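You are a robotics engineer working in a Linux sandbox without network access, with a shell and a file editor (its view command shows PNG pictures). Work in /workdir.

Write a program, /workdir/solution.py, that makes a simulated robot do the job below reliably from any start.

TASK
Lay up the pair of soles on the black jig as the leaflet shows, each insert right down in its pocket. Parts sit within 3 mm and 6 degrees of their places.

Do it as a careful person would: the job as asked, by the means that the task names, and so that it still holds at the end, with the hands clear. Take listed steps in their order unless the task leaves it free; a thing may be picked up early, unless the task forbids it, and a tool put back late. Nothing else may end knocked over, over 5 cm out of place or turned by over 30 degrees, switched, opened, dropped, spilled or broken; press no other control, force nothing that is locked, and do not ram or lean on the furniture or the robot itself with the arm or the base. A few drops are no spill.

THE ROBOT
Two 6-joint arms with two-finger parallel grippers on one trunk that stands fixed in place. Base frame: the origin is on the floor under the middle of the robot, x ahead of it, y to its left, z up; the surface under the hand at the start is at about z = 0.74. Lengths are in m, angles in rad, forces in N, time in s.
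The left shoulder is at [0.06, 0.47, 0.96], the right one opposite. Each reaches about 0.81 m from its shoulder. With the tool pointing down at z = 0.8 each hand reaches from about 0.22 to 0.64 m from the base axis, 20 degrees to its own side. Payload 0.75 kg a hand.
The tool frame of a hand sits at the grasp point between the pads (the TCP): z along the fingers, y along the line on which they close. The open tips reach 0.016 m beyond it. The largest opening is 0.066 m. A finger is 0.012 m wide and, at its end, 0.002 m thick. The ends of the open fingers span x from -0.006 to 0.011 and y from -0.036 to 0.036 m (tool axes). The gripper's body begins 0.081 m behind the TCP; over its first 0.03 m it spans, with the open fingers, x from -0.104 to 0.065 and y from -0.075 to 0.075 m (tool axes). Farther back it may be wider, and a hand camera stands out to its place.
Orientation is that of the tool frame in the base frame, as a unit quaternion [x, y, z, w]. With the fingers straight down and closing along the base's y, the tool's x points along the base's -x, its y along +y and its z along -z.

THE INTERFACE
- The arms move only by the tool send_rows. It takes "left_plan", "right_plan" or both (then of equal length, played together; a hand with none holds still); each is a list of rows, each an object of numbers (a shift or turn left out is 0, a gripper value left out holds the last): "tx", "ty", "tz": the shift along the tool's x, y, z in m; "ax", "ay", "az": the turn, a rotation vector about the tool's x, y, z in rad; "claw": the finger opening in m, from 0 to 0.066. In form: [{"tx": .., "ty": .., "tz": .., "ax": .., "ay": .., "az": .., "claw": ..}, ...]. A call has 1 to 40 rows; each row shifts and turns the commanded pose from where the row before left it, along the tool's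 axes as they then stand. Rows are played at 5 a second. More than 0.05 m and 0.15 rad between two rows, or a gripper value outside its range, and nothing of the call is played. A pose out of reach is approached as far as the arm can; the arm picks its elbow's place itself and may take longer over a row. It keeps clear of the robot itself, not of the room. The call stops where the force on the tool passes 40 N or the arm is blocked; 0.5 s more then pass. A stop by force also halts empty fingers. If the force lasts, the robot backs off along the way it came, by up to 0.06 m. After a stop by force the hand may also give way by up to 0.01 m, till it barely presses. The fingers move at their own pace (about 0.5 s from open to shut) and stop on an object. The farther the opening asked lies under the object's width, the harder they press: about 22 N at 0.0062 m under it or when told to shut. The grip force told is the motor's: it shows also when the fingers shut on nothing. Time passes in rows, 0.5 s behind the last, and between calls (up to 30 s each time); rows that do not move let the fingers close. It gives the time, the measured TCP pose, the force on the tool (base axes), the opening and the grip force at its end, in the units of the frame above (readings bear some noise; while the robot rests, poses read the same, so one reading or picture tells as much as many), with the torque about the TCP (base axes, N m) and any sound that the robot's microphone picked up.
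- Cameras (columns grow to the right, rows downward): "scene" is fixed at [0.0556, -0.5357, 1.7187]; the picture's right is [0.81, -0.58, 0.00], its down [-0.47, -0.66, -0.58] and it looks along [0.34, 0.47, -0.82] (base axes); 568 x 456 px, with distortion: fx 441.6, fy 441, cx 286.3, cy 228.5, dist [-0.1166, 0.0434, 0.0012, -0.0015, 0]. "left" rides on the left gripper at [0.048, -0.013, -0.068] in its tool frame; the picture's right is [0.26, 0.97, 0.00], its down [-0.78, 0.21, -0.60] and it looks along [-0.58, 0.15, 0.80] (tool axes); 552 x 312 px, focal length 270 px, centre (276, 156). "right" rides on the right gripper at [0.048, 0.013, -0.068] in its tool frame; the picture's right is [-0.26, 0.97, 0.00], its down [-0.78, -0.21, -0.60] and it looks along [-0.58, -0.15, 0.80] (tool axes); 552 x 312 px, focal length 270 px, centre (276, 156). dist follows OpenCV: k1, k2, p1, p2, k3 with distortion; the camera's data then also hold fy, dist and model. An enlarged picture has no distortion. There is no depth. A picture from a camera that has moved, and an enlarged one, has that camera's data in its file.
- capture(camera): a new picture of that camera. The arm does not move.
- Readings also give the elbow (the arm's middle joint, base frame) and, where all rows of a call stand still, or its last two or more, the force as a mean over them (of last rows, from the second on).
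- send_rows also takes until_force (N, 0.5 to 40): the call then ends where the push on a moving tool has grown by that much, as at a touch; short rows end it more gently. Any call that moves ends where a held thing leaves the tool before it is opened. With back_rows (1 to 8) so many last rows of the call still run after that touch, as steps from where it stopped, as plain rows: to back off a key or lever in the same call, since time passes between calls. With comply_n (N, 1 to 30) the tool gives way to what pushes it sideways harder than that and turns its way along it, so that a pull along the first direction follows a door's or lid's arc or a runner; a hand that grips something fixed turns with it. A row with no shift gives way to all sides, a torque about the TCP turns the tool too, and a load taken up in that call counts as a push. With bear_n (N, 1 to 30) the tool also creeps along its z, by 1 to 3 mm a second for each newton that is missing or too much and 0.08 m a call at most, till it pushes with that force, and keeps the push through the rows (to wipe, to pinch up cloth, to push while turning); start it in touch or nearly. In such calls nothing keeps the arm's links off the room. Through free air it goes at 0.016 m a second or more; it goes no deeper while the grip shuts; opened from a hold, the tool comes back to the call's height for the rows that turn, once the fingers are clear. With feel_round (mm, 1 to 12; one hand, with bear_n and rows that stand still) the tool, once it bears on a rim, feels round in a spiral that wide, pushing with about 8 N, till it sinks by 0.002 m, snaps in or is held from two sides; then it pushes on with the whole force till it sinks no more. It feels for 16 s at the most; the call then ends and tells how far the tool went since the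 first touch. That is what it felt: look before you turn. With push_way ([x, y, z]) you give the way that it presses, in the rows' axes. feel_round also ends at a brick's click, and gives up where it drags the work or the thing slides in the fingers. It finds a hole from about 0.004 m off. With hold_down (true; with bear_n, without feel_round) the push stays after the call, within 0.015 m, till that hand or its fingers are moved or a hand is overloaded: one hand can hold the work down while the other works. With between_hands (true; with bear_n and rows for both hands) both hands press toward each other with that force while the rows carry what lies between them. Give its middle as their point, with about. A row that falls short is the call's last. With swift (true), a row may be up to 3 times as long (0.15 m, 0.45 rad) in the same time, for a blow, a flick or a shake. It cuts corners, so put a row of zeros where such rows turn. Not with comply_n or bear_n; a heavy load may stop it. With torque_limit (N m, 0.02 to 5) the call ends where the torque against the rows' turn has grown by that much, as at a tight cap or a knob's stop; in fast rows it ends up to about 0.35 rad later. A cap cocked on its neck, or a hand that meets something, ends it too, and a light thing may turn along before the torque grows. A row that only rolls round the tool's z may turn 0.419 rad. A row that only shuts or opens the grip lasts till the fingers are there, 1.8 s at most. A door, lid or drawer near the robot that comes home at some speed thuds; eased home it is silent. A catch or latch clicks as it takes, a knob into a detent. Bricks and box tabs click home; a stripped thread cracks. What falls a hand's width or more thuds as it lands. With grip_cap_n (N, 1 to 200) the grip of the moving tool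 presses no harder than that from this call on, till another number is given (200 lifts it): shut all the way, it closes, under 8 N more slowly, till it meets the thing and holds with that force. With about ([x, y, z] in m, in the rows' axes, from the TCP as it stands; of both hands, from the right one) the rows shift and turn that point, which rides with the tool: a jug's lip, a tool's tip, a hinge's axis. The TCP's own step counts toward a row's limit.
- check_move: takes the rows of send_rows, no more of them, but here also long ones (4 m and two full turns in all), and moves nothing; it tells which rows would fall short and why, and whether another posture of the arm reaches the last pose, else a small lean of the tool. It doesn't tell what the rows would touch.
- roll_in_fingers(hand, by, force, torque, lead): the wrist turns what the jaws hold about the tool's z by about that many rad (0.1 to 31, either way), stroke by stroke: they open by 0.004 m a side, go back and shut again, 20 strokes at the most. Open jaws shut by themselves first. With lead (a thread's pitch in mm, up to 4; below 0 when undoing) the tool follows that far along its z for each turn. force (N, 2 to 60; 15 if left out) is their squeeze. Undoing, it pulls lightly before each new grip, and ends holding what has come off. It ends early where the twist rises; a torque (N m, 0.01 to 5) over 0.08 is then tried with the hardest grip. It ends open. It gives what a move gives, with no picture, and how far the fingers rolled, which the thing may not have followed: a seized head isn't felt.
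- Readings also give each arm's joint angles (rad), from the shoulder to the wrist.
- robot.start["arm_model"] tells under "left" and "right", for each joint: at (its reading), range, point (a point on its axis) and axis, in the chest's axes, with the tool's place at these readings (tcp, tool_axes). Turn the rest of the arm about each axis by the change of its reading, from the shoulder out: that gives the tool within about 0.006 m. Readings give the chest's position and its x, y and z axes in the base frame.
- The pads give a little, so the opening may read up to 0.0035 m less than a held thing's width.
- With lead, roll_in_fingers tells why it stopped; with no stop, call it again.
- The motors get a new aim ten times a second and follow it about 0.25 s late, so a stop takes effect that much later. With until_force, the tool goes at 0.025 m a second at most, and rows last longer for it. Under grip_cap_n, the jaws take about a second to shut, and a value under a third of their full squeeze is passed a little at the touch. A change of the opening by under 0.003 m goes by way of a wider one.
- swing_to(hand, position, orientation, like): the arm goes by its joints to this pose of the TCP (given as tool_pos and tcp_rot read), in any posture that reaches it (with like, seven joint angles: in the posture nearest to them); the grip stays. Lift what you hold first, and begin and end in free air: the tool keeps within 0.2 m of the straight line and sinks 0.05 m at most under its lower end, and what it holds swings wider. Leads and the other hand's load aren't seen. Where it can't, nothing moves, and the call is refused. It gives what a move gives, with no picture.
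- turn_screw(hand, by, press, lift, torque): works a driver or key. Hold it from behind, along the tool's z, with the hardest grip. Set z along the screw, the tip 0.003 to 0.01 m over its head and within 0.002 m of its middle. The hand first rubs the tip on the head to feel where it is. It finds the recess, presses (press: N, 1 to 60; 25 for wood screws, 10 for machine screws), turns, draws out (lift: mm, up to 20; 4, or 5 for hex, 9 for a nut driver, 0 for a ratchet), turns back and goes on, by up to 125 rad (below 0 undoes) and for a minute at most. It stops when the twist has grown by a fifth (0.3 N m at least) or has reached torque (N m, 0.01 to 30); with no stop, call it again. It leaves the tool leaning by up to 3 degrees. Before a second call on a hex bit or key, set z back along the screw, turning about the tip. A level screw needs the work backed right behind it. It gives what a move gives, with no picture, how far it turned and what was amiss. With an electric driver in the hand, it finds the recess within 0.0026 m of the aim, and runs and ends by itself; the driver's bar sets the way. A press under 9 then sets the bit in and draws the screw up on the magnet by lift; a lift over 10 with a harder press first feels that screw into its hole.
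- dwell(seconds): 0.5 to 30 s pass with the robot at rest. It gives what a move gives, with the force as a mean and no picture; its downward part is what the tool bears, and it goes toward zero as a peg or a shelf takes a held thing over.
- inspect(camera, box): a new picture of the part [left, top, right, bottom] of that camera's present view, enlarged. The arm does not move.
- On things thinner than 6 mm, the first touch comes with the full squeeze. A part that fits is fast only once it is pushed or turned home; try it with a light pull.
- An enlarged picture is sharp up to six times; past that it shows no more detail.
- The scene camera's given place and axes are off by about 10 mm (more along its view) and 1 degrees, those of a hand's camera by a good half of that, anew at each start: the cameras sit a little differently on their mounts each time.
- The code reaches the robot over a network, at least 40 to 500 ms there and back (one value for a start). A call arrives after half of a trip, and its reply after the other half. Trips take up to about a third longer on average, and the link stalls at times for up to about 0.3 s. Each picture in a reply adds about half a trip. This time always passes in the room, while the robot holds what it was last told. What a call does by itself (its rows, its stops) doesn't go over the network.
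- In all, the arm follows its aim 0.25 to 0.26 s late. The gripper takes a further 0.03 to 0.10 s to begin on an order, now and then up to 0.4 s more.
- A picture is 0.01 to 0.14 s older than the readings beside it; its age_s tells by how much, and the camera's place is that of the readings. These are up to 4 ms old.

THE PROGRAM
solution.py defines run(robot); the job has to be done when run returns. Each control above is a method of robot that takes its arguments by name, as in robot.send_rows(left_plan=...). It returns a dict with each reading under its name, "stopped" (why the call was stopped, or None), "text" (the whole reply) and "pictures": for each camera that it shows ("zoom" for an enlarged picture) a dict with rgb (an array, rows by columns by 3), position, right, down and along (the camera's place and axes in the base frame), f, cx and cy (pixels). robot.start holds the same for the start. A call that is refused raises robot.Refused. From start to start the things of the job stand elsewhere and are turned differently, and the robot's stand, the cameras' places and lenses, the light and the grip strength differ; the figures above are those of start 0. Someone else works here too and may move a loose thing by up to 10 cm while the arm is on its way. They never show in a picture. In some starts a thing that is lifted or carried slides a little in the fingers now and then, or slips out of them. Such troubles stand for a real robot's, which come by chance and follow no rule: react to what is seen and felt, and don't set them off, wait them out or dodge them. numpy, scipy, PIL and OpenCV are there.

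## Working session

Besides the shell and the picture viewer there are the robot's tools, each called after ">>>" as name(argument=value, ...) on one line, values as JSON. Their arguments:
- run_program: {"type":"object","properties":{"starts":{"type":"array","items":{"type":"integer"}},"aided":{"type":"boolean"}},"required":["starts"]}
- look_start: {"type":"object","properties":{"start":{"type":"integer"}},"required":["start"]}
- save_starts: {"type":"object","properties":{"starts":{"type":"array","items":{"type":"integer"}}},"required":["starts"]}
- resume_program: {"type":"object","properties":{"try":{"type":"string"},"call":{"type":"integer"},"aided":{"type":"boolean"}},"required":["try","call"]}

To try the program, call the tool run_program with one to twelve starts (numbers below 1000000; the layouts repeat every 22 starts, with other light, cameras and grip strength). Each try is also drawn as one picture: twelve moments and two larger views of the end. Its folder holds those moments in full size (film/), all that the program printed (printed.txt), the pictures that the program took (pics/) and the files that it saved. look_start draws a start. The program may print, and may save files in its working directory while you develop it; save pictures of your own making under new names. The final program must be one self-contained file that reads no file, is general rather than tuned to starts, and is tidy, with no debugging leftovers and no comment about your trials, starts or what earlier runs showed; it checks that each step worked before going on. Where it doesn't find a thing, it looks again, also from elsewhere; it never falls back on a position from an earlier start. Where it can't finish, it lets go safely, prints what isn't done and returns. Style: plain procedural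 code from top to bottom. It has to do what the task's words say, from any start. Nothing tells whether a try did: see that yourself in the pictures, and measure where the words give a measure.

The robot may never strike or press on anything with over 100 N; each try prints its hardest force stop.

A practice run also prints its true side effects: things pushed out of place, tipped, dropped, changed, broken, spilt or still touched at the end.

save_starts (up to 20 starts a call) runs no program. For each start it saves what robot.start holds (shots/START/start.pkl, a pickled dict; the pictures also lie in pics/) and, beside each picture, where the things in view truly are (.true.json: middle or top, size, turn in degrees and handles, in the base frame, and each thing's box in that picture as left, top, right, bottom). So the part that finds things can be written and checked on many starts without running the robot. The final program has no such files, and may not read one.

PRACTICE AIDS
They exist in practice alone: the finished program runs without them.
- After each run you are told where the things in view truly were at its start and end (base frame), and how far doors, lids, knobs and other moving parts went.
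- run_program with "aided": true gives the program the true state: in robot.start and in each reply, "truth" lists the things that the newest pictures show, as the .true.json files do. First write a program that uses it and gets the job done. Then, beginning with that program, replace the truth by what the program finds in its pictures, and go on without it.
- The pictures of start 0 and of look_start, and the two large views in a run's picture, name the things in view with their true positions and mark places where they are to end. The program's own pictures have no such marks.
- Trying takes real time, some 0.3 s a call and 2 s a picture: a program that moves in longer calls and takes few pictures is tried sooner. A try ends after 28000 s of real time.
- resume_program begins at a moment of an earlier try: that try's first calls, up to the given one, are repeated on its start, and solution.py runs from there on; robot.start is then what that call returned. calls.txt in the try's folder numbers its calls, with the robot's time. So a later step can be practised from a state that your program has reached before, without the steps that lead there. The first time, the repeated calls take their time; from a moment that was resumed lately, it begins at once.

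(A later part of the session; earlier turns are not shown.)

```bash
cd /workdir && ls && cat mk.sh && wc -l src/*.py && cat src/b_arm.py
```

```text
__pycache__
cal2.py
cal4.py
dev
ed.py
final.py
final_solution.py
jigfit.py
kin.py
mk.sh
mont.py
off.py
old
pics
runs
shape.py
shots
solution.py
src
src_v1
src_v2
src_v3
src_v4
src_v5
src_v6
src_v7
start0
t.py
t10.py
t11.py
t12.py
t13.py
t14.py
t15.py
t16.py
t17.py
t18.py
t19.py
t2.py
t20.py
t21.py
t22.py
t23.py
t24.py
t25.py
t26.py
t27.py
t28.py
t29.py
t3.py
t30.py
t31.py
t32.py
t33.py
t34.py
t4.py
t40.py
t41.py
t42.py
t43.py
t44.py
t45.py
t46.py
t47.py
t48.py
t49.py
t5.py
t50.py
t51.py
t52.py
t53.py
t54.py
t6.py
t7.py
t8.py
t9.py
tmp
vis0.py
#!/bin/bash
cd /workdir/src; cat $(ls [a-c]_*.py) dev_log.py $(ls [d-h]_*.py | grep -v dev_) "$@" > ../solution.py; python -m py_compile ../solution.py && wc -l ../solution.py
   217 src/a_shapes.py
   152 src/b_arm.py
   177 src/c_vision.py
   123 src/d_calib.py
    41 src/dev_log.py
   255 src/e_world.py
   288 src/f_plan.py
   486 src/g_handle.py
   154 src/h_run.py
    40 src/x1.py
    22 src/x10.py
    39 src/x11.py
    17 src/x12.py
    40 src/x2.py
    59 src/x3.py
    50 src/x4.py
     8 src/x5.py
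    58 src/x6.py
    31 src/x7.py
     7 src/x8.py
    21 src/x9.py
  2285 total
# ---------------------------------------------------------------- the arms
# Joints: waist, shoulder, elbow, forearm roll, wrist pitch, wrist roll; all are zero with
# the arm stretched out ahead. "joints" are the angles as the robot reads them.

UPPER_ARM, FOREARM, WRIST = 0.3059, 0.3, 0.1997
LOWEST = np.array((-2.2, -2.6, 0.42, -2.4, 0.22, -3.02))
HIGHEST = np.array((2.2, -0.18, 2.6, 2.4, 2.12, 3.02))
WRIST_TO_TOOL = pose((WRIST, 0, 0)) @ spin(1, np.pi / 2)
# An arm's errors: joint offsets, sag under gravity, joint gains, and shifts and turns of the
# camera on the hand and of the arm against the bench.
OFFSET, SAG, GAIN, MOUNT, STAND = (slice(i, i + 6) for i in range(0, 30, 6))
ERROR_SPREAD = np.repeat((0.04, 0.002, 0.008, 0.006, 0.008, 0.012, 0.012, 1e-4),
                         (6, 6, 6, 3, 3, 3, 2, 1))
BENCH_MIDDLE = pose((0.5, 0, TABLE))

arms = {}
world = {}


def links(hand, joints):
    """The frames of the six joints and of the tool."""
    frame, frames = pose(arms[hand]["shoulder"]), []
    for i, (axis, reach) in enumerate(zip((2, 1, 1, 0, 1, 0), (0, 0, UPPER_ARM, 0, FOREARM, 0))):
        frame = frame @ pose((reach, 0, 0)) @ spin(axis, joints[..., i])
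        frames.append(frame)
    return frames + [frame @ WRIST_TO_TOOL]


def joint_angles(hand, tool, least_bend=0):
    """Inverse kinematics. Out of reach, the elbow comes out at its least bend."""
    wrist = tool[..., :3, 3] - WRIST * tool[..., :3, 2] - arms[hand]["shoulder"]
    waist = np.arctan2(wrist[..., 1], wrist[..., 0])
    cosine = (length(wrist) ** 2 - UPPER_ARM ** 2 - FOREARM ** 2) / (2 * UPPER_ARM * FOREARM)
    elbow = np.arccos(np.clip(cosine, -1, np.cos(least_bend)))
    shoulder = -np.arctan2(wrist[..., 2], length(wrist[..., :2])) - np.arctan2(
        FOREARM * np.sin(elbow), UPPER_ARM + FOREARM * np.cos(elbow))
    rest = spin(1, -shoulder - elbow) @ spin(2, -waist) @ tool @ inverse(WRIST_TO_TOOL)
    return np.stack([waist, shoulder, elbow, np.arctan2(rest[..., 1, 0], -rest[..., 2, 0]),
                     np.arccos(np.clip(rest[..., 0, 0], -1, 1)),
                     np.arctan2(rest[..., 0, 1], rest[..., 0, 2])], axis=-1)


def joint_errors(hand, joints, errors):
    """How far the joints truly stand from their readings."""
    frames = links(hand, joints)
    weights = ((1, 8, (0.21, 0, 0, 1)), (3, 7, (0.19, 0, 0, 1)), (6, 9, (-0.015, 0, -0.1, 1)))
    torque = np.zeros(np.shape(joints))
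    for i, axis in enumerate((2, 1, 1, 0, 1, 0)):
        for link, weight, middle in weights:
            if link >= i:
                lever = (frames[link] @ middle - frames[i][..., 3])[..., :3]
                torque[..., i] += np.sum(
                    frames[i][..., :3, axis] * np.cross(lever, (0, 0, -weight)), axis=-1)
    usual = (-1.6 * arms[hand]["shoulder"][1], -0.7, 0.9, 0, 1.1, 0)
    return errors[OFFSET] + errors[SAG] * torque + errors[GAIN] * (joints - usual)


def stand(errors):
    return BENCH_MIDDLE @ pose(errors[STAND][:3], errors[STAND][3:]) @ inverse(BENCH_MIDDLE)


def hand_pose(hand, joints, errors):
    return stand(errors) @ links(hand, joints + joint_errors(hand, joints, errors))[-1]


def tool_pose(hand, joints=None):
    """Where the tool truly is."""
    arm = arms[hand]
    return hand_pose(hand, arm["joints"] if joints is None else joints, arm["errors"]) @ arm["tips"]


def camera_pose(hand, joints, errors):
    mount = arms[hand]["mount"] @ pose(errors[MOUNT][:3], errors[MOUNT][3:])
    return hand_pose(hand, joints, errors) @ mount


def joints_for(hand, tool, exact=True):
    """The readings at which the tool truly has this pose."""
    errors = arms[hand]["errors"]
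    true = joint_angles(hand, inverse(stand(errors)) @ tool @ inverse(arms[hand]["tips"]), 0.25)
    joints = true - errors[OFFSET]
    for _ in range(2 * exact):
        joints = true - joint_errors(hand, joints, errors)
    return wrapped(joints)


def allowed(joints, margin=0):
    return np.all((joints > LOWEST + margin) & (joints < HIGHEST - margin), axis=-1)


def pointing(heading, lean, camera_ahead):
    """Fingers that point down and lean toward a heading, closing across it."""
    return spin(2, heading) @ spin(1, np.pi - lean) @ spin(2, np.pi * camera_ahead)


def frame_of(axes, position):
    matrix = pose(position)
    matrix[:3, :3] = Rotation.from_matrix(np.transpose(axes)).as_matrix()
    return matrix


def given_camera(shot):
    return frame_of([shot["right"], shot["down"], shot["along"]], shot["position"])


def set_up_arms(start):
    chest = np.round(start["chest position"], 3)
    for hand in HANDS:
        model = start["arm_model"][hand]
        tool = frame_of(model["tool_axes"], chest + model["tcp"])
        arms[hand] = {"shoulder": chest + model["point"][1], "errors": np.zeros(30),
                      "mount": inverse(tool) @ given_camera(start["pictures"][hand]),
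                      "width": start[hand + "_width"], "load": None, "tips": np.eye(4)}
        arms[hand]["joints"] = arms[hand]["aim"] = joint_angles(hand, tool)


def send(hand, rows):
    """Play rows and note where the hand has got to. Tells whether they all ran."""
    arm = arms[hand]
    reply = world["robot"].send_rows(**{hand + "_plan": rows})
    tool = pose(reply[hand + "_tool_pos"], Rotation.from_quat(reply[hand + "_tcp_rot"]).as_rotvec())
    arm["joints"], arm["width"] = joint_angles(hand, tool), reply[hand + "_width"]
    ran = not reply["stopped"] and "short" not in reply["text"]
    if not ran:
        arm["aim"] = arm["joints"]
    return ran


def move(hand, legs, claw=None):
    """Follow legs of (joint waypoints, share of full speed), then rest for a moment."""
    arm = arms[hand]
    aims = [arm["aim"]]
    for waypoints, pace in legs:
        path = np.concatenate([np.linspace(a, b, 12)
                               for a, b in zip([aims[-1], *waypoints], waypoints)])
        tools = links(hand, path)[-1]
        steps = between(tools[:-1], tools[1:])
        rows = np.max([length(steps[:, :3]) / 0.044, length(steps[:, 3:]) / 0.135,
                       np.abs(np.diff(path, axis=0)).max(axis=1) / 0.2], axis=0)
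        clock = np.r_[0, np.cumsum(rows / pace + 1e-9)]
        stops = np.linspace(0, clock[-1], int(np.ceil(clock[-1])) + 1)[1:]
        aims.extend(interpolate.interp1d(clock, path, axis=0)(stops))
    aims.extend([aims[-1]] * 2)
    tools = links(hand, np.array(aims))[-1]
    rows = [dict(zip(("tx", "ty", "tz", "ax", "ay", "az"), step.tolist()))
            for step in between(tools[:-1], tools[1:])]
    if claw is not None:
        rows[0]["claw"] = float(claw)
    arm["aim"] = aims[-1]
    return all(send(hand, rows[i:i + 40]) for i in range(0, len(rows), 40))
```

```bash
cd /workdir && cat src/a_shapes.py src/c_vision.py
```

```text
"""Lay up a pair of soles on the jig: outsoles, midsoles, cushions, shanks, pads.

The hand cameras find the jig and the parts by their edges. The jig's printed outlines
calibrate the arms. Poses are 4 x 4 matrices; lengths are in m, angles in rad.
"""
import itertools

import cv2
import numpy as np
from scipy import interpolate, ndimage, optimize, spatial
from scipy.spatial.transform import Rotation

MM = 0.001
TABLE = 0.74
OPEN = 0.066
HANDS = ("left", "right")


# ---------------------------------------------------------------- poses

def pose(position=(0, 0, 0), turn=(0, 0, 0)):
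    matrix = np.eye(4)
    matrix[:3, :3] = Rotation.from_rotvec(turn).as_matrix()
    matrix[:3, 3] = position
    return matrix


def spin(axis, angle):
    """Poses that turn about the x, y or z axis (0, 1, 2), for one angle or many."""
    matrix = np.tile(np.eye(4), np.shape(angle) + (1, 1))
    i, j = (axis + 1) % 3, (axis + 2) % 3
    matrix[..., i, i] = matrix[..., j, j] = np.cos(angle)
    matrix[..., j, i] = np.sin(angle)
    matrix[..., i, j] = -np.sin(angle)
    return matrix


def inverse(matrix):
    return np.linalg.inv(matrix)


def apply(matrix, points):
    return points @ np.swapaxes(matrix[..., :3, :3], -1, -2) + matrix[..., None, :3, 3]


def between(first, second):
    """Shift and turn that lead from one pose to another, in the axes of the first."""
    step = inverse(first) @ second
    turn = Rotation.from_matrix(step[..., :3, :3]).as_rotvec()
    return np.concatenate([step[..., :3, 3], turn], axis=-1)


def raised(matrix, height):
    return pose((0, 0, height)) @ matrix


def yaw_of(matrix):
    return np.arctan2(matrix[1, 0], matrix[0, 0])


def flat(matrix, height):
    """The same place and heading, lying level at this height."""
    return pose((*matrix[:2, 3], height), (0, 0, yaw_of(matrix)))


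def wrapped(angle):
    return (angle + np.pi) % (2 * np.pi) - np.pi


def length(vectors):
    return np.linalg.norm(vectors, axis=-1)


# ---------------------------------------------------------------- the shapes of the things
# Each thing has its origin in the middle of its underside. Soles point along x.

RIGHT_MIDSOLE = MM * np.array([
    (-110.8, -1.8), (-108.9, -12.2), (-103.4, -21.2), (-94.9, -27.6), (-84.8, -30.6),
    (-74.2, -31.1), (-63.5, -31.3), (-52.9, -31.6), (-42.3, -31.9), (-31.7, -32.3),
    (-21.1, -33.0), (-10.5, -34.2), (0.0, -35.4), (10.6, -36.5), (21.2, -37.1), (31.8, -37.7),
    (42.5, -38.0), (53.1, -37.5), (63.4, -35.2), (73.4, -31.5), (83.0, -26.9), (91.9, -21.2),
    (100.0, -14.2), (106.4, -5.8), (109.9, 4.2), (107.4, 14.4), (100.1, 22.1), (91.0, 27.5),
    (81.1, 31.3), (70.8, 34.0), (60.3, 35.7), (49.7, 36.4), (39.2, 35.7), (29.1, 32.2),
    (19.3, 28.2), (9.2, 24.9), (-1.0, 21.8), (-11.2, 18.9), (-21.6, 17.0), (-32.3, 16.8),
    (-42.8, 18.4), (-53.0, 21.1), (-63.3, 23.9), (-73.7, 26.0), (-84.3, 26.3), (-94.6, 23.7),
    (-103.1, 17.5), (-108.8, 8.6)])
RIM_PROFILE = MM * np.array([
    (-115, -70, -50, -30, -10, 20, 50, 80, 100, 115),
    (16.6, 16.3, 15.5, 13.7, 12.3, 11.1, 10.6, 10.9, 12.3, 15.2)])
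RIGHT_PINS = MM * np.array([
    (111, -12), (111, 21), (53.5, -47.5), (53.5, 45),
    (-88, -40.5), (-88, 34.5), (-115.5, -22.5), (-115.5, 17)])
JIG_SIZE = MM * np.array((269.6, 249.8, 12))
NEST_SPACING, PIN_HEIGHT, OUTSOLE_FLOOR = 120 * MM, 10 * MM, 3.9 * MM
FEET = {"right": 1, "left": -1}
# Length, width, corner radius and height of each insert; its pocket's middle and floor.
INSERTS = {"cushion": MM * np.array((34, 34, 17, 12)),
           "shank": MM * np.array((60, 16, 6.3, 6)),
           "pad": MM * np.array((36, 46, 12.3, 9))}
POCKETS = {"cushion": MM * np.array((-80.2, -2.4, 11)),
           "shank": MM * np.array((-18.5, -8.1, 13.5)),
           "pad": MM * np.array((50.1, -0.9, 7.5))}
# Weights on red, green and blue that come out higher on a thing than next to it.
BRIGHT, DARK = (0.3, 0.2, 0.5), (-0.4, -0.4, -0.2)
BLUE, GREEN, ORANGE = (-0.5, 0, 0.5), (-0.5, 0.7, -0.2), (0.5, 0, -0.5)


def normals(outline):
    along = np.roll(outline, -1, axis=0) - np.roll(outline, 1, axis=0)
    return along[:, ::-1] * (1, -1) / length(along)[:, None]


def sole_outline(foot, margin):
    """The outline of a midsole, counterclockwise and grown by a margin."""
    points = np.vstack([RIGHT_MIDSOLE, RIGHT_MIDSOLE[:1]]) * (1, FEET[foot])
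    curve = interpolate.CubicSpline(np.linspace(0, 1, len(points)), points, bc_type="periodic")
    outline = curve(np.arange(120) / 120)[::FEET[foot]]
    return outline + margin * normals(outline)


def rounded_outline(long, wide, radius, margin=0, count=48):
    angle = np.linspace(0, 2 * np.pi, 400) + 1e-6
    way = np.c_[np.cos(angle), np.sin(angle)]
    points = np.sign(way) * (long / 2 - radius, wide / 2 - radius) + (radius + margin) * way
    arc = np.r_[0, np.cumsum(length(np.diff(points, axis=0)))]
    return interpolate.interp1d(arc, points, axis=0)(np.arange(count) * arc[-1] / count)


def midsole_top(x):
    return 17.6 * MM - 0.0481 * x


def rim_top(x):
    return np.interp(x, *RIM_PROFILE)


def ring(outline, top, colour, bottom=None, hole=False, line=False):
    """Edge points. With a bottom it is a wall's silhouette, with line a printed line."""
    ones = np.ones(len(outline))
    return {"top": np.c_[outline, top * ones],
            "bottom": np.c_[outline, (top if bottom is None else bottom) * ones],
            "along": np.cross((0, 0, -1 if hole else 1), np.c_[normals(outline), 0 * ones]),
            "colour": np.outer(ones, colour), "line": line * ones > 0}


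def shape(outline, height, rings, turns=1, blur=1.2):
    """A thing that looks the same in so many headings, with edges true to so many pixels."""
    edges = {key: np.concatenate([each[key] for each in rings]) for key in rings[0]}
    rim = np.c_[outline, height * np.ones(len(outline))]
    fine = interpolate.interp1d(range(len(rim) + 1), np.vstack([rim, rim[:1]]), axis=0)(
        np.arange(0, len(rim), 1 / 8))
    surface = np.linspace(fine * (1, 0, 1), fine, int(np.abs(rim[:, 1]).max() / MM))
    return dict(edges, outline=outline, height=rim[:, 2], surface=surface.reshape(-1, 3),
                turns=turns, blur=blur)


def outsole_shape(foot):
    outer, inner = sole_outline(foot, 3.6 * MM), sole_outline(foot, 0.45 * MM)
    top = rim_top(outer[:, 0])
    thing = shape(outer, top + 1.5 * MM, [ring(outer, top + 0.4 * MM, BLUE),
                                          ring(inner, top - 0.4 * MM, BLUE, hole=True)])
    hollow = spatial.KDTree(outer).query(thing["surface"][:, :2])[0] > 5 * MM
    thing["surface"][hollow, 2] = OUTSOLE_FLOOR
    return thing


def pocket_rim(kind, foot, colour, hole):
    rim = rounded_outline(*INSERTS[kind][:3], margin=0.47 * MM)
    rim = rim + POCKETS[kind][:2] * (1, FEET[foot])
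    return ring(rim, midsole_top(rim[:, 0]), colour, hole=hole)


def midsole_shape(foot, pockets=tuple(POCKETS)):
    outline = sole_outline(foot, 0)
    top = midsole_top(outline[:, 0])
    rims = [pocket_rim(kind, foot, BRIGHT, hole=True) for kind in pockets]
    return shape(outline, top, [ring(outline, top - 0.8 * MM, BRIGHT)] + rims)


def insert_shape(kind, colour, bevel=False):
    """An insert by the outer edge of the bevel round its top, or by the inner one."""
    *size, height = INSERTS[kind]
    margin, below = (-1 * MM, 0) if bevel else (-0.2 * MM, 1 * MM)
    edge = ring(rounded_outline(*size, margin=margin), height - below, colour)
    return shape(rounded_outline(*size), height, [edge], 24 if kind == "cushion" else 2, blur=1.8)


def jig_shape():
    board = rounded_outline(*JIG_SIZE[:2], 4 * MM, count=80) - (0.4 * MM, 0)
    rings = [ring(sole_outline(foot, 2.4 * MM) - (0, side * NEST_SPACING / 2), JIG_SIZE[2],
                  BRIGHT, line=True) for foot, side in FEET.items()]
    rings.append(ring(board, JIG_SIZE[2] - 1.7 * MM, DARK, bottom=1.7 * MM))
    return shape(board, JIG_SIZE[2], rings)


def fingertips_shape():
    """Three edges of each open fingertip, in the tool frame."""
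    ends = MM * np.array([((8.82, 3.59, 12.86), (11.98, 9.3, -1.58)),
                          ((1, 0, 15.75), (7, 0, 15.75)),
                          ((-9.51, 2.21, -7.35), (-2.63, 0.33, 12.29))]) + (0, OPEN / 2, 0)
    ends = np.concatenate([ends[:, ::-1], ends * (1, -1, 1)])
    points = np.concatenate([np.linspace(*pair, 8) for pair in ends])
    return {"top": points, "bottom": points, "along": np.repeat(np.diff(ends, axis=1)[:, 0], 8, 0),
            "colour": np.tile(DARK, (48, 1)), "line": np.zeros(48, bool), "blur": 1.2}


SHAPES = {"jig": jig_shape(),
          "left outsole": outsole_shape("left"), "right outsole": outsole_shape("right"),
          "left midsole": midsole_shape("left"), "right midsole": midsole_shape("right"),
          "cushion": insert_shape("cushion", GREEN),
          "shank": insert_shape("shank", DARK),
          "pad": insert_shape("pad", ORANGE)}
SHANK_ON_DARK = insert_shape("shank", BRIGHT, bevel=True)
SHANK_WITH_WALLS = shape(SHAPES["shank"]["outline"], INSERTS["shank"][3], [
    ring(SHAPES["shank"]["outline"], INSERTS["shank"][3] - 1 * MM, DARK, bottom=1 * MM)])


# ---------------------------------------------------------------- seeing

# Cross sections of a finger: tool z, least and greatest x, inner and outer y from the pad.
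FINGER = MM * np.array([(15.5, -1.5, 9, 0, 2), (-42, -15.5, 25, 3.5, 17),
                        (-50, -17, 31.5, 8, 24), (-66, -20, 31.5, 8, 26)])
# How far a thing may be from where it is expected: shifts and turns in its own axes, and how
# much wider it may look.
FIXED = 1e-5
LYING = np.array((0.02, 0.02, 0.001, 0.005, 0.005, 0.3, FIXED))
ANYHOW = np.array((0.03, 0.03, 0.03, 0.15, 0.15, 0.3, FIXED))


def finger_corners(width):
    """Corners by finger and cross section, in the tool frame."""
    return np.array([[[(x, side * (width / 2 + y), z) for x in (x0, x1) for y in (y0, y1)]
                      for z, x0, x1, y0, y1 in FINGER] for side in (-1, 1)])


def photo(hand):
    arm = arms[hand]
    shot = world["robot"].capture(camera=hand)["pictures"][hand]
    arm["joints"] = joint_angles(hand, given_camera(shot) @ inverse(arm["mount"]))
    return {"hand": hand, "joints": arm["joints"], "width": arm["width"], "rgb": shot["rgb"],
            "focus": shot["f"], "middle": np.array((shot["cx"], shot["cy"])) - 0.5}


def camera_of(picture):
    errors = arms[picture["hand"]]["errors"]
    if picture.get("errors") is not errors:
        picture["errors"] = errors
        picture["camera"] = camera_pose(picture["hand"], picture["joints"], errors)
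    return picture["camera"]


def project(picture, points):
    """Pixels of points that are given in the camera's frame."""
    depth = np.maximum(points[..., 2:], 1e-3)
    return points[..., :2] / depth * picture["focus"] + picture["middle"]


def sample(image, pixels):
    pixels = np.clip(pixels, -9, 9999).astype(np.float32)
    return cv2.remap(image.astype(np.float32), pixels, None, cv2.INTER_LINEAR)


def clear_view(picture):
    """Mask of what neither the fingers nor what they hold hide."""
    hidden = np.zeros(picture["rgb"].shape[:2], np.uint8)
    to_camera = inverse(camera_of(picture))
    tool = to_camera @ tool_pose(picture["hand"], picture["joints"])
    for finger in () if picture["width"] is None else apply(tool, finger_corners(picture["width"])):
        for first, second in zip(finger, finger[1:]):
            corners = np.vstack([first, second])
            points = np.linspace(corners[:, None], corners[None], 12).reshape(-1, 3)
            points = points[points[:, 2] > 4 * MM]
            if len(points):
                cv2.fillConvexPoly(hidden, cv2.convexHull(np.int32(project(picture, points))), 1)
    for thing, place in picture.get("covers", ()):
        for share in (0, 0.5, 1):
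            points = np.c_[thing["outline"], share * thing["height"]]
            pixels = project(picture, apply(to_camera @ place, points))
            cv2.fillPoly(hidden, [np.int32(pixels)], 1)
    hidden[[0, -1]] = hidden[:, [0, -1]] = 1
    return 1 - cv2.dilate(hidden, cv2.getStructuringElement(cv2.MORPH_ELLIPSE, (9, 9)))


def match_edges(thing, in_camera, picture, mask, reach):
    """Look for each edge point within some pixels across the edge.

    Returns the points, their pixels as found, the ways across, and which of them are in
    view and which were found."""
    top, bottom = (project(picture, apply(in_camera, thing[key])) for key in ("top", "bottom"))
    ahead = thing["top"] + 1e-4 * thing["along"]
    across = (project(picture, apply(in_camera, ahead)) - top)[:, ::-1] * (-1, 1)
    across /= length(across)[:, None] + 1e-12
    wall = np.sum((bottom - top) * across, axis=1, keepdims=True) > 0
    points, pixels = np.where(wall, thing["bottom"], thing["top"]), np.where(wall, bottom, top)

    offsets = np.arange(-reach - 4, reach + 4.1, 0.5)
    strip = pixels[:, None] + offsets[:, None] * across[:, None]
    profile = np.einsum("ijk,ik->ij", sample(picture["rgb"], strip), thing["colour"])
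    step = -2 * ndimage.gaussian_filter1d(profile, 1.5, order=1)
    crest = -8 * ndimage.gaussian_filter1d(profile, 2.5, order=2)
    free = sample(mask, strip)[:, 7:-7] > 0.5
    strength, offsets = np.where(thing["line"][:, None], crest, step)[:, 7:-7], offsets[7:-7]
    before, here, after = strength[:, :-2], strength[:, 1:-1], strength[:, 2:]
    peaks = (here >= before) & (here > after) & free[:, 1:-1] & (here > 2.5)
    liking = peaks * here * (1 - 0.6 * (offsets[1:-1] / reach) ** 2)
    best = np.arange(len(points)), liking.argmax(axis=1)
    bend = np.minimum(before[best] - 2 * here[best] + after[best], -1e-6)
    shift = offsets[1:-1][best[1]] + 0.25 * np.clip((before[best] - after[best]) / bend, -1, 1)
    in_view = free[:, len(offsets) // 2] & (apply(in_camera, points)[:, 2] > 0.02)
    return points, pixels + shift[:, None] * across, across, in_view, in_view & peaks[best]


def track(thing, expected, spread, pictures, reaches=(10, 6, 4, 2.5, 2)):
    """Fit a thing's pose to its edges in pictures, and how much wider it looks than it is.

    Returns the pose, the share of its edges in view that fit, how much of the thing was
    in view (1 for all of it in one picture), and the matches of the last picture."""
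    place, wider, blur = expected, 0, thing["blur"]
    views = [(each, inverse(camera_of(each)), clear_view(each)) for each in pictures]
    for reach in np.maximum(reaches, np.round(3.3 * blur) / 2):
        found = [match_edges(thing, to_camera @ place, picture, mask, reach)
                 for picture, to_camera, mask in views]
        for _ in range(3):
            rates = [np.diag(1 / spread)]
            misses, fitting = [np.r_[between(expected, place), wider] / spread], 0
            for (picture, to_camera, _), (points, pixels, across, _, good) in zip(views, found):
                points, pixels, across = points[good], pixels[good], across[good]
                seen = apply(to_camera @ place, points)
                scale = picture["focus"] / seen[:, 2]
                miss = np.sum((project(picture, seen) - pixels) * across, axis=1) + wider * scale
                way = np.c_[across, -np.sum(across * seen[:, :2], axis=1) / seen[:, 2]]
                way = way * scale[:, None] @ (to_camera @ place)[:3, :3]
                weight = 1 / np.hypot(1, 4 * miss / reach) / blur
                rates.append(np.c_[way, np.cross(points, way), scale] * weight[:, None])
                misses.append(miss * weight)
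                close = np.abs(miss) < blur
                fitting += close.sum()
            step = -np.linalg.lstsq(np.vstack(rates), np.concatenate(misses), rcond=None)[0]
            place, wider = place @ pose(step[:3], step[3:6]), wider + step[6]
    in_view = sum(each[3].sum() for each in found)
    return {"pose": place, "fit": fitting / max(in_view, 1), "seen": in_view / len(thing["top"]),
            "matches": (points[close], pixels[close], across[close])}


def top_view(picture, box, height, cell):
    """The picture laid on a level plane (rows along x), and where it shows that plane."""
    x, y = np.meshgrid(np.arange(box[0], box[1], cell), np.arange(box[2], box[3], cell),
                       indexing="ij")
    points = apply(inverse(camera_of(picture)), np.dstack([x, y, np.full_like(x, height)]))
    pixels = project(picture, points)
    steep = length(points) < 1.9 * (camera_of(picture)[2, 3] - height)
    return sample(picture["rgb"], pixels), steep & (sample(clear_view(picture), pixels) > 0.9)


def candidates(thing, pictures, box, base, cell, count):
    """The likeliest level poses of a thing in a box (x from, x to, y from, y to)."""
    colours, which = np.unique(np.c_[thing["colour"], thing["line"]], axis=0, return_inverse=True)
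    which, angles = which.ravel(), np.arange(16) * np.pi / 8
    margin = int(length(thing["top"][:, :2]).max() / cell) + 2
    wide = np.add(box, margin * cell * np.array((-1, 1, -1, 1)))
    votes, voters = 0, 0
    for picture in pictures:
        image, valid = top_view(picture, wide, base + thing["top"][:, 2].mean(), cell / 2)
        image, valid = cv2.pyrDown(image), cv2.erode(np.uint8(valid), np.ones((5, 5)))[::2, ::2]
        layers = []
        for *colour, line in colours:
            value = image @ np.float32(colour)
            down, right = np.gradient(value)
            crest = cv2.morphologyEx(value, cv2.MORPH_TOPHAT, np.ones((3, 3)))
            for angle in angles:
                step = -down * np.cos(angle) - right * np.sin(angle)
                sharp = np.maximum(step, 0) ** 3 / (down ** 2 + right ** 2 + 1e-3)
                vote = cv2.dilate(np.float32(crest if line else sharp), np.ones((2, 2)))
                layers.append(vote / (vote + 6) * valid)
        votes, voters = votes + np.array(layers), voters + np.float32(valid)
    votes = np.where(voters > 0, votes / np.maximum(voters, 1), np.float32(0.2))

    rows, columns = np.subtract(voters.shape, 2 * margin)
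    best, best_yaw = np.zeros((rows, columns), np.float32), np.zeros((rows, columns))
    picked = np.arange(0, len(which), max(1, len(which) // 48))
    for yaw in np.arange(0, 2 * np.pi / thing["turns"], max(2 / margin, 0.07)):
        points = np.int32(np.round(apply(spin(2, yaw), thing["top"][picked]) / cell)) + margin
        out = apply(spin(2, yaw - np.pi / 2), thing["along"][picked])
        layer = 16 * which[picked] + np.int32(
            np.round(np.arctan2(out[:, 1], out[:, 0]) * 8 / np.pi)) % 16
        score = sum(votes[k, i:i + rows, j:j + columns] for k, (i, j, _) in zip(layer, points))
        best, best_yaw = np.maximum(best, score), np.where(score > best, yaw, best_yaw)
    peaks = np.argwhere(best == ndimage.maximum_filter(best, 7))
    peaks = peaks[np.argsort(-best[tuple(peaks.T)])[:count]]
    return [(best[i, j] / len(picked),
             pose((box[0] + i * cell, box[2] + j * cell, base), (0, 0, best_yaw[i, j])))
            for i, j in peaks]
```

```bash
cd /workdir && cat src/d_calib.py src/e_world.py src/dev_log.py
```

```text
# ---------------------------------------------------------------- calibrating on the jig

BENCH = (0.18, 0.8, -0.7, 0.64)
# Places on one half of the bench to look at, with the heading and the lean of the fingers.
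SURVEY = ((0.5, 0.45, 1.75, 0.45), (0.33, 0.36, 0.15, 0.4), (0.48, 0.35, 0.15, 0.4),
          (0.63, 0.35, 0.15, 0.5), (0.64, 0.15, -0.1, 0.6), (0.48, 0.13, 0, 0.4),
          (0.34, 0.06, 0, 0.4))


def fit_calibration(sightings):
    """Fit both arms' errors and the jig's pose to the jig's edges as they were seen."""
    def unpack(values):
        jig = pose((*values[60:62], TABLE), (0, 0, values[62]))
        return dict(zip(HANDS, values[:60].reshape(2, 30))), jig

    def misses(values):
        errors, jig = unpack(values)
        result = [values[:60] / np.tile(ERROR_SPREAD, 2)]
        for hand in HANDS:
            mine = [each for each in sightings if each[0]["hand"] == hand]
            joints = np.reshape([picture["joints"] for picture, _ in mine], (-1, 6))
            views = inverse(camera_pose(hand, joints, errors[hand])) @ jig
            for view, (picture, (points, pixels, across)) in zip(views, mine):
                miss = np.sum((project(picture, apply(view, points)) - pixels) * across, axis=1)
                result.append(miss * np.sqrt(40 / len(miss)) / 0.5)
        return np.concatenate(result)

    start = np.r_[arms["left"]["errors"], arms["right"]["errors"],
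                  world["jig"][:2, 3], yaw_of(world["jig"])]
    fit = optimize.least_squares(misses, start, method="lm", x_scale=0.01, ftol=1e-4)
    errors, world["jig"] = unpack(fit.x)
    for hand in HANDS:
        arms[hand]["errors"] = errors[hand]
    note("rms", len(sightings), 0.5 * np.sqrt(np.sum(fit.fun[60:] ** 2) / (40 * len(sightings)))) if len(sightings) in (12, 24) else 0


def sight_jig(picture, search):
    """The jig's edges in one picture, or None."""
    jig = SHAPES["jig"]
    guesses = [world["jig"]] if "jig" in world else []
    if search:
        guesses += [guess for _, guess in candidates(jig, [picture], BENCH, TABLE, 0.004, 2)]
    fits = [track(jig, guess @ spin(2, turn * np.pi), ANYHOW, [picture], (20, 14, 10, 6, 4, 2))
            for guess in guesses for turn in range(1 + search)]
    best = max(fits, key=lambda fit: fit["fit"] * (fit["seen"] > 0.3))
    return best if best["fit"] > 0.7 and best["seen"] > 0.3 else None


def sight_fingertips(hand, pictures):
    """Measure where the open fingertips lie before the camera."""
    ground = np.percentile([picture["rgb"] for picture in pictures], 75, axis=0)
    picture = dict(pictures[0], rgb=60 * np.log(ground + 60), width=None)
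    expected = tool_pose(hand, picture["joints"])
    fit = track(fingertips_shape(), expected, np.repeat((0.003, 0.003, FIXED), (3, 3, 1)),
                [picture], (14, 10, 6, 4, 2))
    note("fingertips", hand, fit["fit"], between(expected, fit["pose"]) * 1000)
    if fit["fit"] > 0.7:
        arms[hand]["tips"] = arms[hand]["tips"] @ inverse(expected) @ fit["pose"]


def viewpoint(hand, target, distance, turn):
    """The tool poses from which the upper half of the picture shows a target."""
    sight = distance * np.array([(0, -0.2, 0.98)])
    tool = np.array(turn)
    tool[..., :3, 3] = target - apply(turn @ arms[hand]["mount"], sight)[..., 0, :]
    return tool


def jig_viewpoints(hand, count):
    """Postures that look at the jig and differ from one another as much as possible."""
    turns = np.array([pointing(heading, lean, ahead) for heading in np.arange(12) * np.pi / 6
                      for lean in (0.1, 0.35, 0.6) for ahead in (0, 1)])
    targets = apply(world["jig"], 0.03 * np.array([(-1, -1, 0), (-1, 1, 0), (1, -1, 0), (1, 1, 0)]))
    tools = np.concatenate([viewpoint(hand, target, distance, turns)
                            for target in targets for distance in (0.17, 0.27)])
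    joints = joints_for(hand, tools)
    downward = (tools @ arms[hand]["mount"])[:, 2, 2] < -0.72
    joints = joints[allowed(joints, 0.12) & downward & (tools[:, 2, 3] > TABLE + 0.085)]
    chosen = [arms[hand]["joints"]]
    for _ in range(count):
        apart = length((joints[:, None] - chosen) * (4, 3, 2, 2, 2, 0.7)).min(axis=1)
        chosen.append(joints[apart.argmax()])
    return sorted(chosen[1:], key=lambda each: each[5] * np.sign(-chosen[0][5]))


def park(hand):
    spot = arms[hand]["shoulder"] * (1, 0.8, 1) + (0.28, 0, 0.03)
    return travel(hand, pose(spot) @ pointing(0, 0.2, 1), claw=OPEN)


def survey(hand, shift=0.0):
    """Pictures of this hand's half of the bench from above."""
    side, pictures = np.sign(arms[hand]["shoulder"][1]), []
    for x, y, heading, lean in SURVEY:
        target = (x + shift, side * (y - shift) - 0.03, TABLE)
        if travel(hand, viewpoint(hand, target, 0.33, pointing(side * heading, lean, 1)), OPEN):
            pictures.append(photo(hand))
    return pictures


def calibrate(hand, overview, sightings):
    """Look at the jig from many postures and fit the arm's errors. Returns the pictures."""
    close_ups = []
    for picture in overview[:-3:-1] + overview[2:3]:
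        fit = sight_jig(picture, not any(each["hand"] == hand for each, _ in sightings))
        if fit:
            world.setdefault("jig", flat(fit["pose"], TABLE))
            sightings.append((picture, fit["matches"]))
            fit_calibration(sightings)
    if "jig" not in world:
        return close_ups
    for joints in jig_viewpoints(hand, 9):
        travel(hand, tool_pose(hand, joints))
        picture = photo(hand)
        fit = sight_jig(picture, False) or sight_jig(picture, True)
        if fit:
            close_ups.append(picture)
            sightings.append((picture, fit["matches"]))
            fit_calibration(sightings)
    note("calibrated", hand, len(close_ups))
    return close_ups


# ---------------------------------------------------------------- where the parts are

CELL = 2 * MM
JIG_TOP = TABLE + JIG_SIZE[2]
# The robot's platform ends at FRONT and is so high; tall things stand behind BACK.
FRONT, PLATFORM, BACK = 0.2, 0.835, 0.68
WORK_AREA = (0.23, 0.74, -0.58, 0.52)
# An insert's colour against the table's, in logarithms: its least and greatest brightness, blue
# over red and green over grey, and by how much each may stray beyond that.
TINTS = {"cushion": ((-1.3, 0.25, 0.25), (0.5, 0.6, 0.65), (0.2, 0.1, 0.1)),
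         "shank": ((-1.4, 0.24, -0.045), (-0.1, 0.34, -0.015), (0.12, 0.022, 0.022)),
         "pad": ((-1.1, -1.75, 0.03), (0, -0.85, 0.14), (0.2, 0.2, 0.1))}


def kind_of(name):
    return name.split()[-1]


def looks_of(name):
    return [SHAPES[name]] + [SHANK_ON_DARK] * (name == "shank")


def tilt_of(matrix):
    return np.arccos(np.clip(matrix[..., 2, 2], -1, 1))


def leeway(name, shift, height, tilt, turn):
    """How far a part's pose may be from the expected one. Only so much of it can be seen."""
    if name not in INSERTS:
        return np.array((shift, shift, height, tilt / 2, tilt, turn, FIXED))
    return np.array((shift, shift, height, FIXED, tilt if name == "shank" else FIXED,
                     FIXED if name == "cushion" else turn, 0.5 * MM))


def locate(name, expected, spread, pictures, reaches=(20, 14, 10, 6, 4, 2.5, 2)):
    """The best fit of a part near an expected pose."""
    fits = [track(thing, expected, spread, pictures, reaches) for thing in looks_of(name)]
    return max(fits, key=lambda fit: fit["fit"])


def note_table_colour(hand, pictures):
    pixels = np.vstack([image[valid] for image, valid in
                        (top_view(picture, BENCH, TABLE, 2 * CELL) for picture in pictures)])
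    brightness = pixels.mean(axis=1)
    light = brightness > 0.7 * np.percentile(brightness, 80)
    arms[hand]["table"] = np.median(pixels[light], axis=0)


def shades(pictures, box, height):
    """The pictures merged on a level plane, as logarithms of colour over the table's colour."""
    layers = []
    for picture in pictures:
        image, valid = top_view(picture, box, height, CELL)
        shade = np.log((image + 1) / arms[picture["hand"]]["table"])
        layers.append(np.where(valid[..., None], np.float32(shade), np.float32(9)))
    layers = np.sort(layers, axis=0)
    count = np.sum(layers < 9, axis=0, keepdims=True)
    middle = [np.take_along_axis(layers, np.maximum(count - k, 0) // 2, axis=0)[0] for k in (0, 1)]
    return np.mean(middle, axis=0), count[0, ..., 0] > 0


def bell(*deviations):
    return np.exp(-0.5 * np.sum(np.hstack(deviations) ** 2))


def likeness(name, picture, colour):
    """How well a colour in a picture suits an insert, from 0 to 1."""
    shade = np.log((colour + 1) / arms[picture["hand"]]["table"])
    tint = np.array((shade.mean(), shade[2] - shade[0], shade[1] - shade.mean()))
    least, greatest, spread = TINTS[name]
    return bell((tint - np.clip(tint, least, greatest)) / spread)


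def coloured_like(name, place, pictures):
    """Whether a part's colour shows at a place. Only a shank's edges don't tell that."""
    points = np.c_[SHAPES[name]["outline"] * 0.6, SHAPES[name]["height"]]
    for picture in pictures if name == "shank" else ():
        pixels = project(picture, apply(inverse(camera_of(picture)) @ place, points))[None]
        colours = sample(picture["rgb"], pixels)[sample(clear_view(picture), pixels) > 0.5]
        if len(colours) and likeness(name, picture, np.median(colours, axis=0)) > 0.25:
            return True
    return name != "shank"


def patches(picture):
    """The outline and the colour of each small, evenly coloured patch of a picture."""
    if "patches" not in picture:
        picture["patches"], mask = [], clear_view(picture)
        smooth = cv2.GaussianBlur(np.log(np.float32(picture["rgb"]) + 20), (0, 0), 0.8)
        slope = np.sqrt(np.square(np.gradient(smooth, axis=(0, 1))).mean(axis=3).sum(axis=0))
        for level in (0.008, 0.012, 0.018, 0.027, 0.04, 0.06):
            _, labels, stats, _ = cv2.connectedComponentsWithStats(
                np.uint8(slope < level) & mask, connectivity=4)
            for label in np.flatnonzero((stats[:, 4] > 100) & (stats[:, 4] < 30000)):
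                x, y, wide, high, _ = stats[label]
                window = np.s_[y:y + high, x:x + wide]
                inside = labels[window] == label
                rims, _ = cv2.findContours(
                    np.uint8(inside), cv2.RETR_EXTERNAL, cv2.CHAIN_APPROX_NONE)
                picture["patches"].append((max(rims, key=len)[:, 0] + (x, y),
                                           np.median(picture["rgb"][window][inside], axis=0)))
    return picture["patches"]


def insert_candidates(name, picture, base):
    """(Score, pose) of the patches that have an insert's colour and, at this height, its size."""
    long, wide, radius, height = INSERTS[name]
    fullness = 1 - (4 - np.pi) * radius ** 2 / (long * wide)
    camera, found = camera_of(picture), []
    for rim, colour in patches(picture):
        score = likeness(name, picture, colour)
        rays = np.c_[rim - picture["middle"], np.full(len(rim), picture["focus"])]
        rays = rays @ camera[:3, :3].T / picture["focus"]
        if score < 0.05 or rays[:, 2].max() > -0.3:
            continue
        points = camera[:2, 3] + rays[:, :2] / rays[:, 2:] * (base + height - camera[2, 3])
        points = np.float32(points / MM)
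        middle, sides, angle = cv2.minAreaRect(points)
        angle += 90 * ((sides[0] < sides[1]) != (long < wide))
        short = np.sort((long, wide)) / MM - np.sort(sides)
        filled = cv2.contourArea(points) / (np.prod(sides) + 1) / fullness
        score *= bell((short - 4) / (4, 5), max(0.95 - filled, 0) / 0.12)
        if score > 0.05:
            found.append((score, pose((*np.multiply(middle, MM), base), (0, 0, np.radians(angle)))))
    return sorted(found, key=lambda each: -each[0])


def gap(first, second):
    """How far two places are apart, seen from above."""
    return length(first[:2, 3] - second[:2, 3])


def shows(picture, place):
    pixel = project(picture, apply(inverse(camera_of(picture)), place[None, None, :3, 3]))
    return sample(clear_view(picture), pixel).item() > 0.5


def search_insert(name, pictures, box, base):
    """(Score, pose) of the places in a box where the pictures agree on an insert at this height."""
    sightings, found = [insert_candidates(name, picture, base) for picture in pictures], []
    spread = leeway(name, 0.005, 0.002, 0.2, 0.2)
    for _, guess in sorted(itertools.chain(*sightings), key=lambda each: -each[0]):
        inside = np.all((guess[:2, 3] > box[::2]) & (guess[:2, 3] < box[1::2]))
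        if not inside or len(found) > 7 or any(gap(guess, place) < 0.008 for _, place in found):
            continue
        votes = []
        for picture, seen in zip(pictures, sightings):
            near = [each for each in seen if gap(guess, each[1]) < 0.008]
            if near:
                fit = locate(name, near[0][1], spread, [picture], (6, 4, 3, 2))
                votes.append(np.sqrt(near[0][0]) * fit["fit"])
            elif shows(picture, guess):
                votes.append(0)
        found.append((np.sqrt((max(votes) + 2 * sum(votes)) / (2 * len(votes) + 1.5)), guess))
    return found


def search_sole(name, pictures, box, base):
    """(Score, pose) of whatever looks like such a sole lying at this height in a box."""
    found = []
    for score, guess in candidates(SHAPES[name], pictures, box, base, 2 * CELL, 3):
        fits = [locate(name, guess, LYING, [picture], (6, 4, 3, 2)) for picture in pictures]
        shares = [fit["fit"] * min(1, fit["seen"] / 0.5) for fit in fits]
        found.append((score * max(shares), fits[np.argmax(shares)]["pose"]))
    return found


def jig_box():
    x, y = world["jig"][:2, 3]
    return x - 0.17, x + 0.17, y - 0.16, y + 0.16


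def on_jig(place, margin=0):
    return np.all(np.abs(between(world["jig"], place)[:2]) < JIG_SIZE[:2] / 2 + margin)


def cells(points):
    index = np.int32((points[..., :2] - BENCH[::2]) / CELL)
    return tuple(np.moveaxis(np.clip(index, 0, np.subtract(world["ground"].shape, 1)), -1, 0))


def lying_parts():
    return [part for part in world["parts"] if part["pose"] is not None]


def map_ground(pictures):
    """Note the heights of bench and jig, and of clutter: all that isn't bare table or a part."""
    shade, seen = shades(pictures, BENCH, TABLE)
    world["ground"] = ground = np.full(seen.shape, TABLE)
    parts = np.zeros(seen.shape, bool)
    for part in lying_parts():
        parts[cells(apply(part["pose"], SHAPES[part["name"]]["surface"]))] = True
    bare = seen & (np.ptp(shade, axis=2) < 0.13) & (shade.mean(axis=2) > -0.35)
    bare = ndimage.binary_opening(bare, np.ones((5, 5))) | ndimage.binary_dilation(parts, None, 6)
    bare = ndimage.binary_closing(bare, np.ones((5, 5)))
    x = BENCH[0] + CELL * np.indices(seen.shape)[0]
    world["clutter"] = TABLE + ~bare * np.where(seen & (x > BACK), 0.2, 0.011)
    world["clutter"][cells(apply(world["jig"], SHAPES["jig"]["surface"]))] = TABLE
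    ground[x < FRONT] = PLATFORM
    ground[cells(apply(world["jig"], SHAPES["jig"]["surface"]))] = JIG_TOP
    pin = rounded_outline(0, 0, 0, margin=5 * MM)
    for side in FEET.values():
        for middle in (RIGHT_PINS - (0, NEST_SPACING / 2)) * (1, side):
            points = np.c_[middle + np.vstack([pin, pin / 2, pin / 9]), np.zeros(3 * len(pin))]
            ground[cells(apply(world["jig"], points))] = JIG_TOP + PIN_HEIGHT


def relief(without):
    """The heights of the bench with all the parts but one."""
    heights = world["ground"].copy()
    for part in lying_parts():
        if part is not without:
            points = apply(part["pose"], SHAPES[part["name"]]["surface"])
            np.maximum.at(heights, cells(points), points[:, 2])
    return heights


def covers_point(part, point, margin=0):
    """Whether a point lies over or under a part."""
    local = apply(inverse(part["pose"]), np.array([point]))[0, :2] / MM
    outline = np.float32(SHAPES[part["name"]]["outline"] / MM)
    return cv2.pointPolygonTest(outline, tuple(local), True) > -margin / MM


def soles_under(part, point):
    return [other for other in lying_parts() if other is not part
            and other["name"] not in INSERTS and covers_point(other, point)]


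def floor_under(part, place):
    """The height of what a part in this place lies on."""
    tops = [other["pose"][2, 3] + np.median(SHAPES[other["name"]]["surface"][:, 2])
            for other in soles_under(part, place[:3, 3])]
    return max(tops + [JIG_TOP if on_jig(place) else TABLE])


def likeliest(part, pictures, box, least=0.3):
    """The best place for a part that these pictures show, other parts and false finds apart."""
    name, ranked = part["name"], [(least, None)]
    twins = [other for other in lying_parts()
             if other is not part and kind_of(other["name"]) == kind_of(name)]
    for level in (TABLE, JIG_TOP, JIG_TOP + 0.02):
        if name in INSERTS:
            found = search_insert(name, pictures, box, level)
        else:
            found = search_sole(name, pictures, box if level == TABLE else jig_box(), level)
        for score, place in found:
            if not any(covers_point(twin, place[:3, 3], 0.01) for twin in twins):
                doubts = sum(gap(place, ghost) < 0.012 for ghost in part["ghosts"])
                afloat = abs(level - floor_under(part, place))
                ranked.append((score * 0.6 ** (doubts + afloat / 0.015), place))
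    note("likeliest", name, sorted([round(float(r[0]), 2) for r in ranked])[::-1][:4], [r[1] is not None and r[1][:3, 3] for r in sorted(ranked, key=lambda r: -r[0])[:1]])
    return max(ranked, key=lambda each: each[0])[1]


import pickle as _pickle, time as _time
np.set_printoptions(precision=4, suppress=True, linewidth=200)
LOG = []
TRUTH = {}
_notes = open("notes.txt", "w")
def note(*a):
    print(round(world.get("time", 0), 1), *a, file=_notes, flush=True)
class Spy:
    def __init__(self, robot):
        self.robot, self.start, self.Refused, self.n = robot, robot.start, robot.Refused, 0
    def __getattr__(self, name):
        def call(**kw):
            r = getattr(self.robot, name)(**kw)
            self.n += 1
            if "time_s" in r: world["time"] = r["time_s"]; world["reply"] = r
            if "truth" in r: world["truth"] = r["truth"]
            if r.get("stopped") or "short" in r["text"]: note("CALL", self.n, name, r["stopped"], r["text"][:200].replace("\n", " "))
            return r
        return call
_photo = photo
def photo(hand):
    p = _photo(hand)
    p.update(n=world["robot"].n, tag=world.get("tag"), truth=world.get("truth"), load=arms[hand]["load"] and dict(arms[hand]["load"]), parts=[dict(q) for q in world.get("parts", [])])
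    LOG.append(p)
    return p
def dump(name="log.pkl"):
    _pickle.dump((LOG, arms, {k: v for k, v in world.items() if k != "robot"}), open(name, "wb"))


def checkpoint(label):
    note("CHECKPOINT", world["robot"].n, label)
    _pickle.dump((arms, {k: v for k, v in world.items() if k != "robot"}), open(f"state{world['robot'].n}.pkl", "wb"))
def truth_of(part):
    names = {"cushion": "heel cushion", "shank": "arch shank", "pad": "forefoot pad"}
    name = names.get(part["name"]) or part["name"].replace(" ", "-foot ")
    T = [t for t in world.get("truth") or [] if t["name"] == name]
    if not T: return None
    t = min(T, key=lambda t: length(np.subtract(t["centre"][:2], part["pose"][:2, 3])))
    return {k: t.get(k) for k in ("centre", "yaw", "tilt", "foot_top_z")}
```

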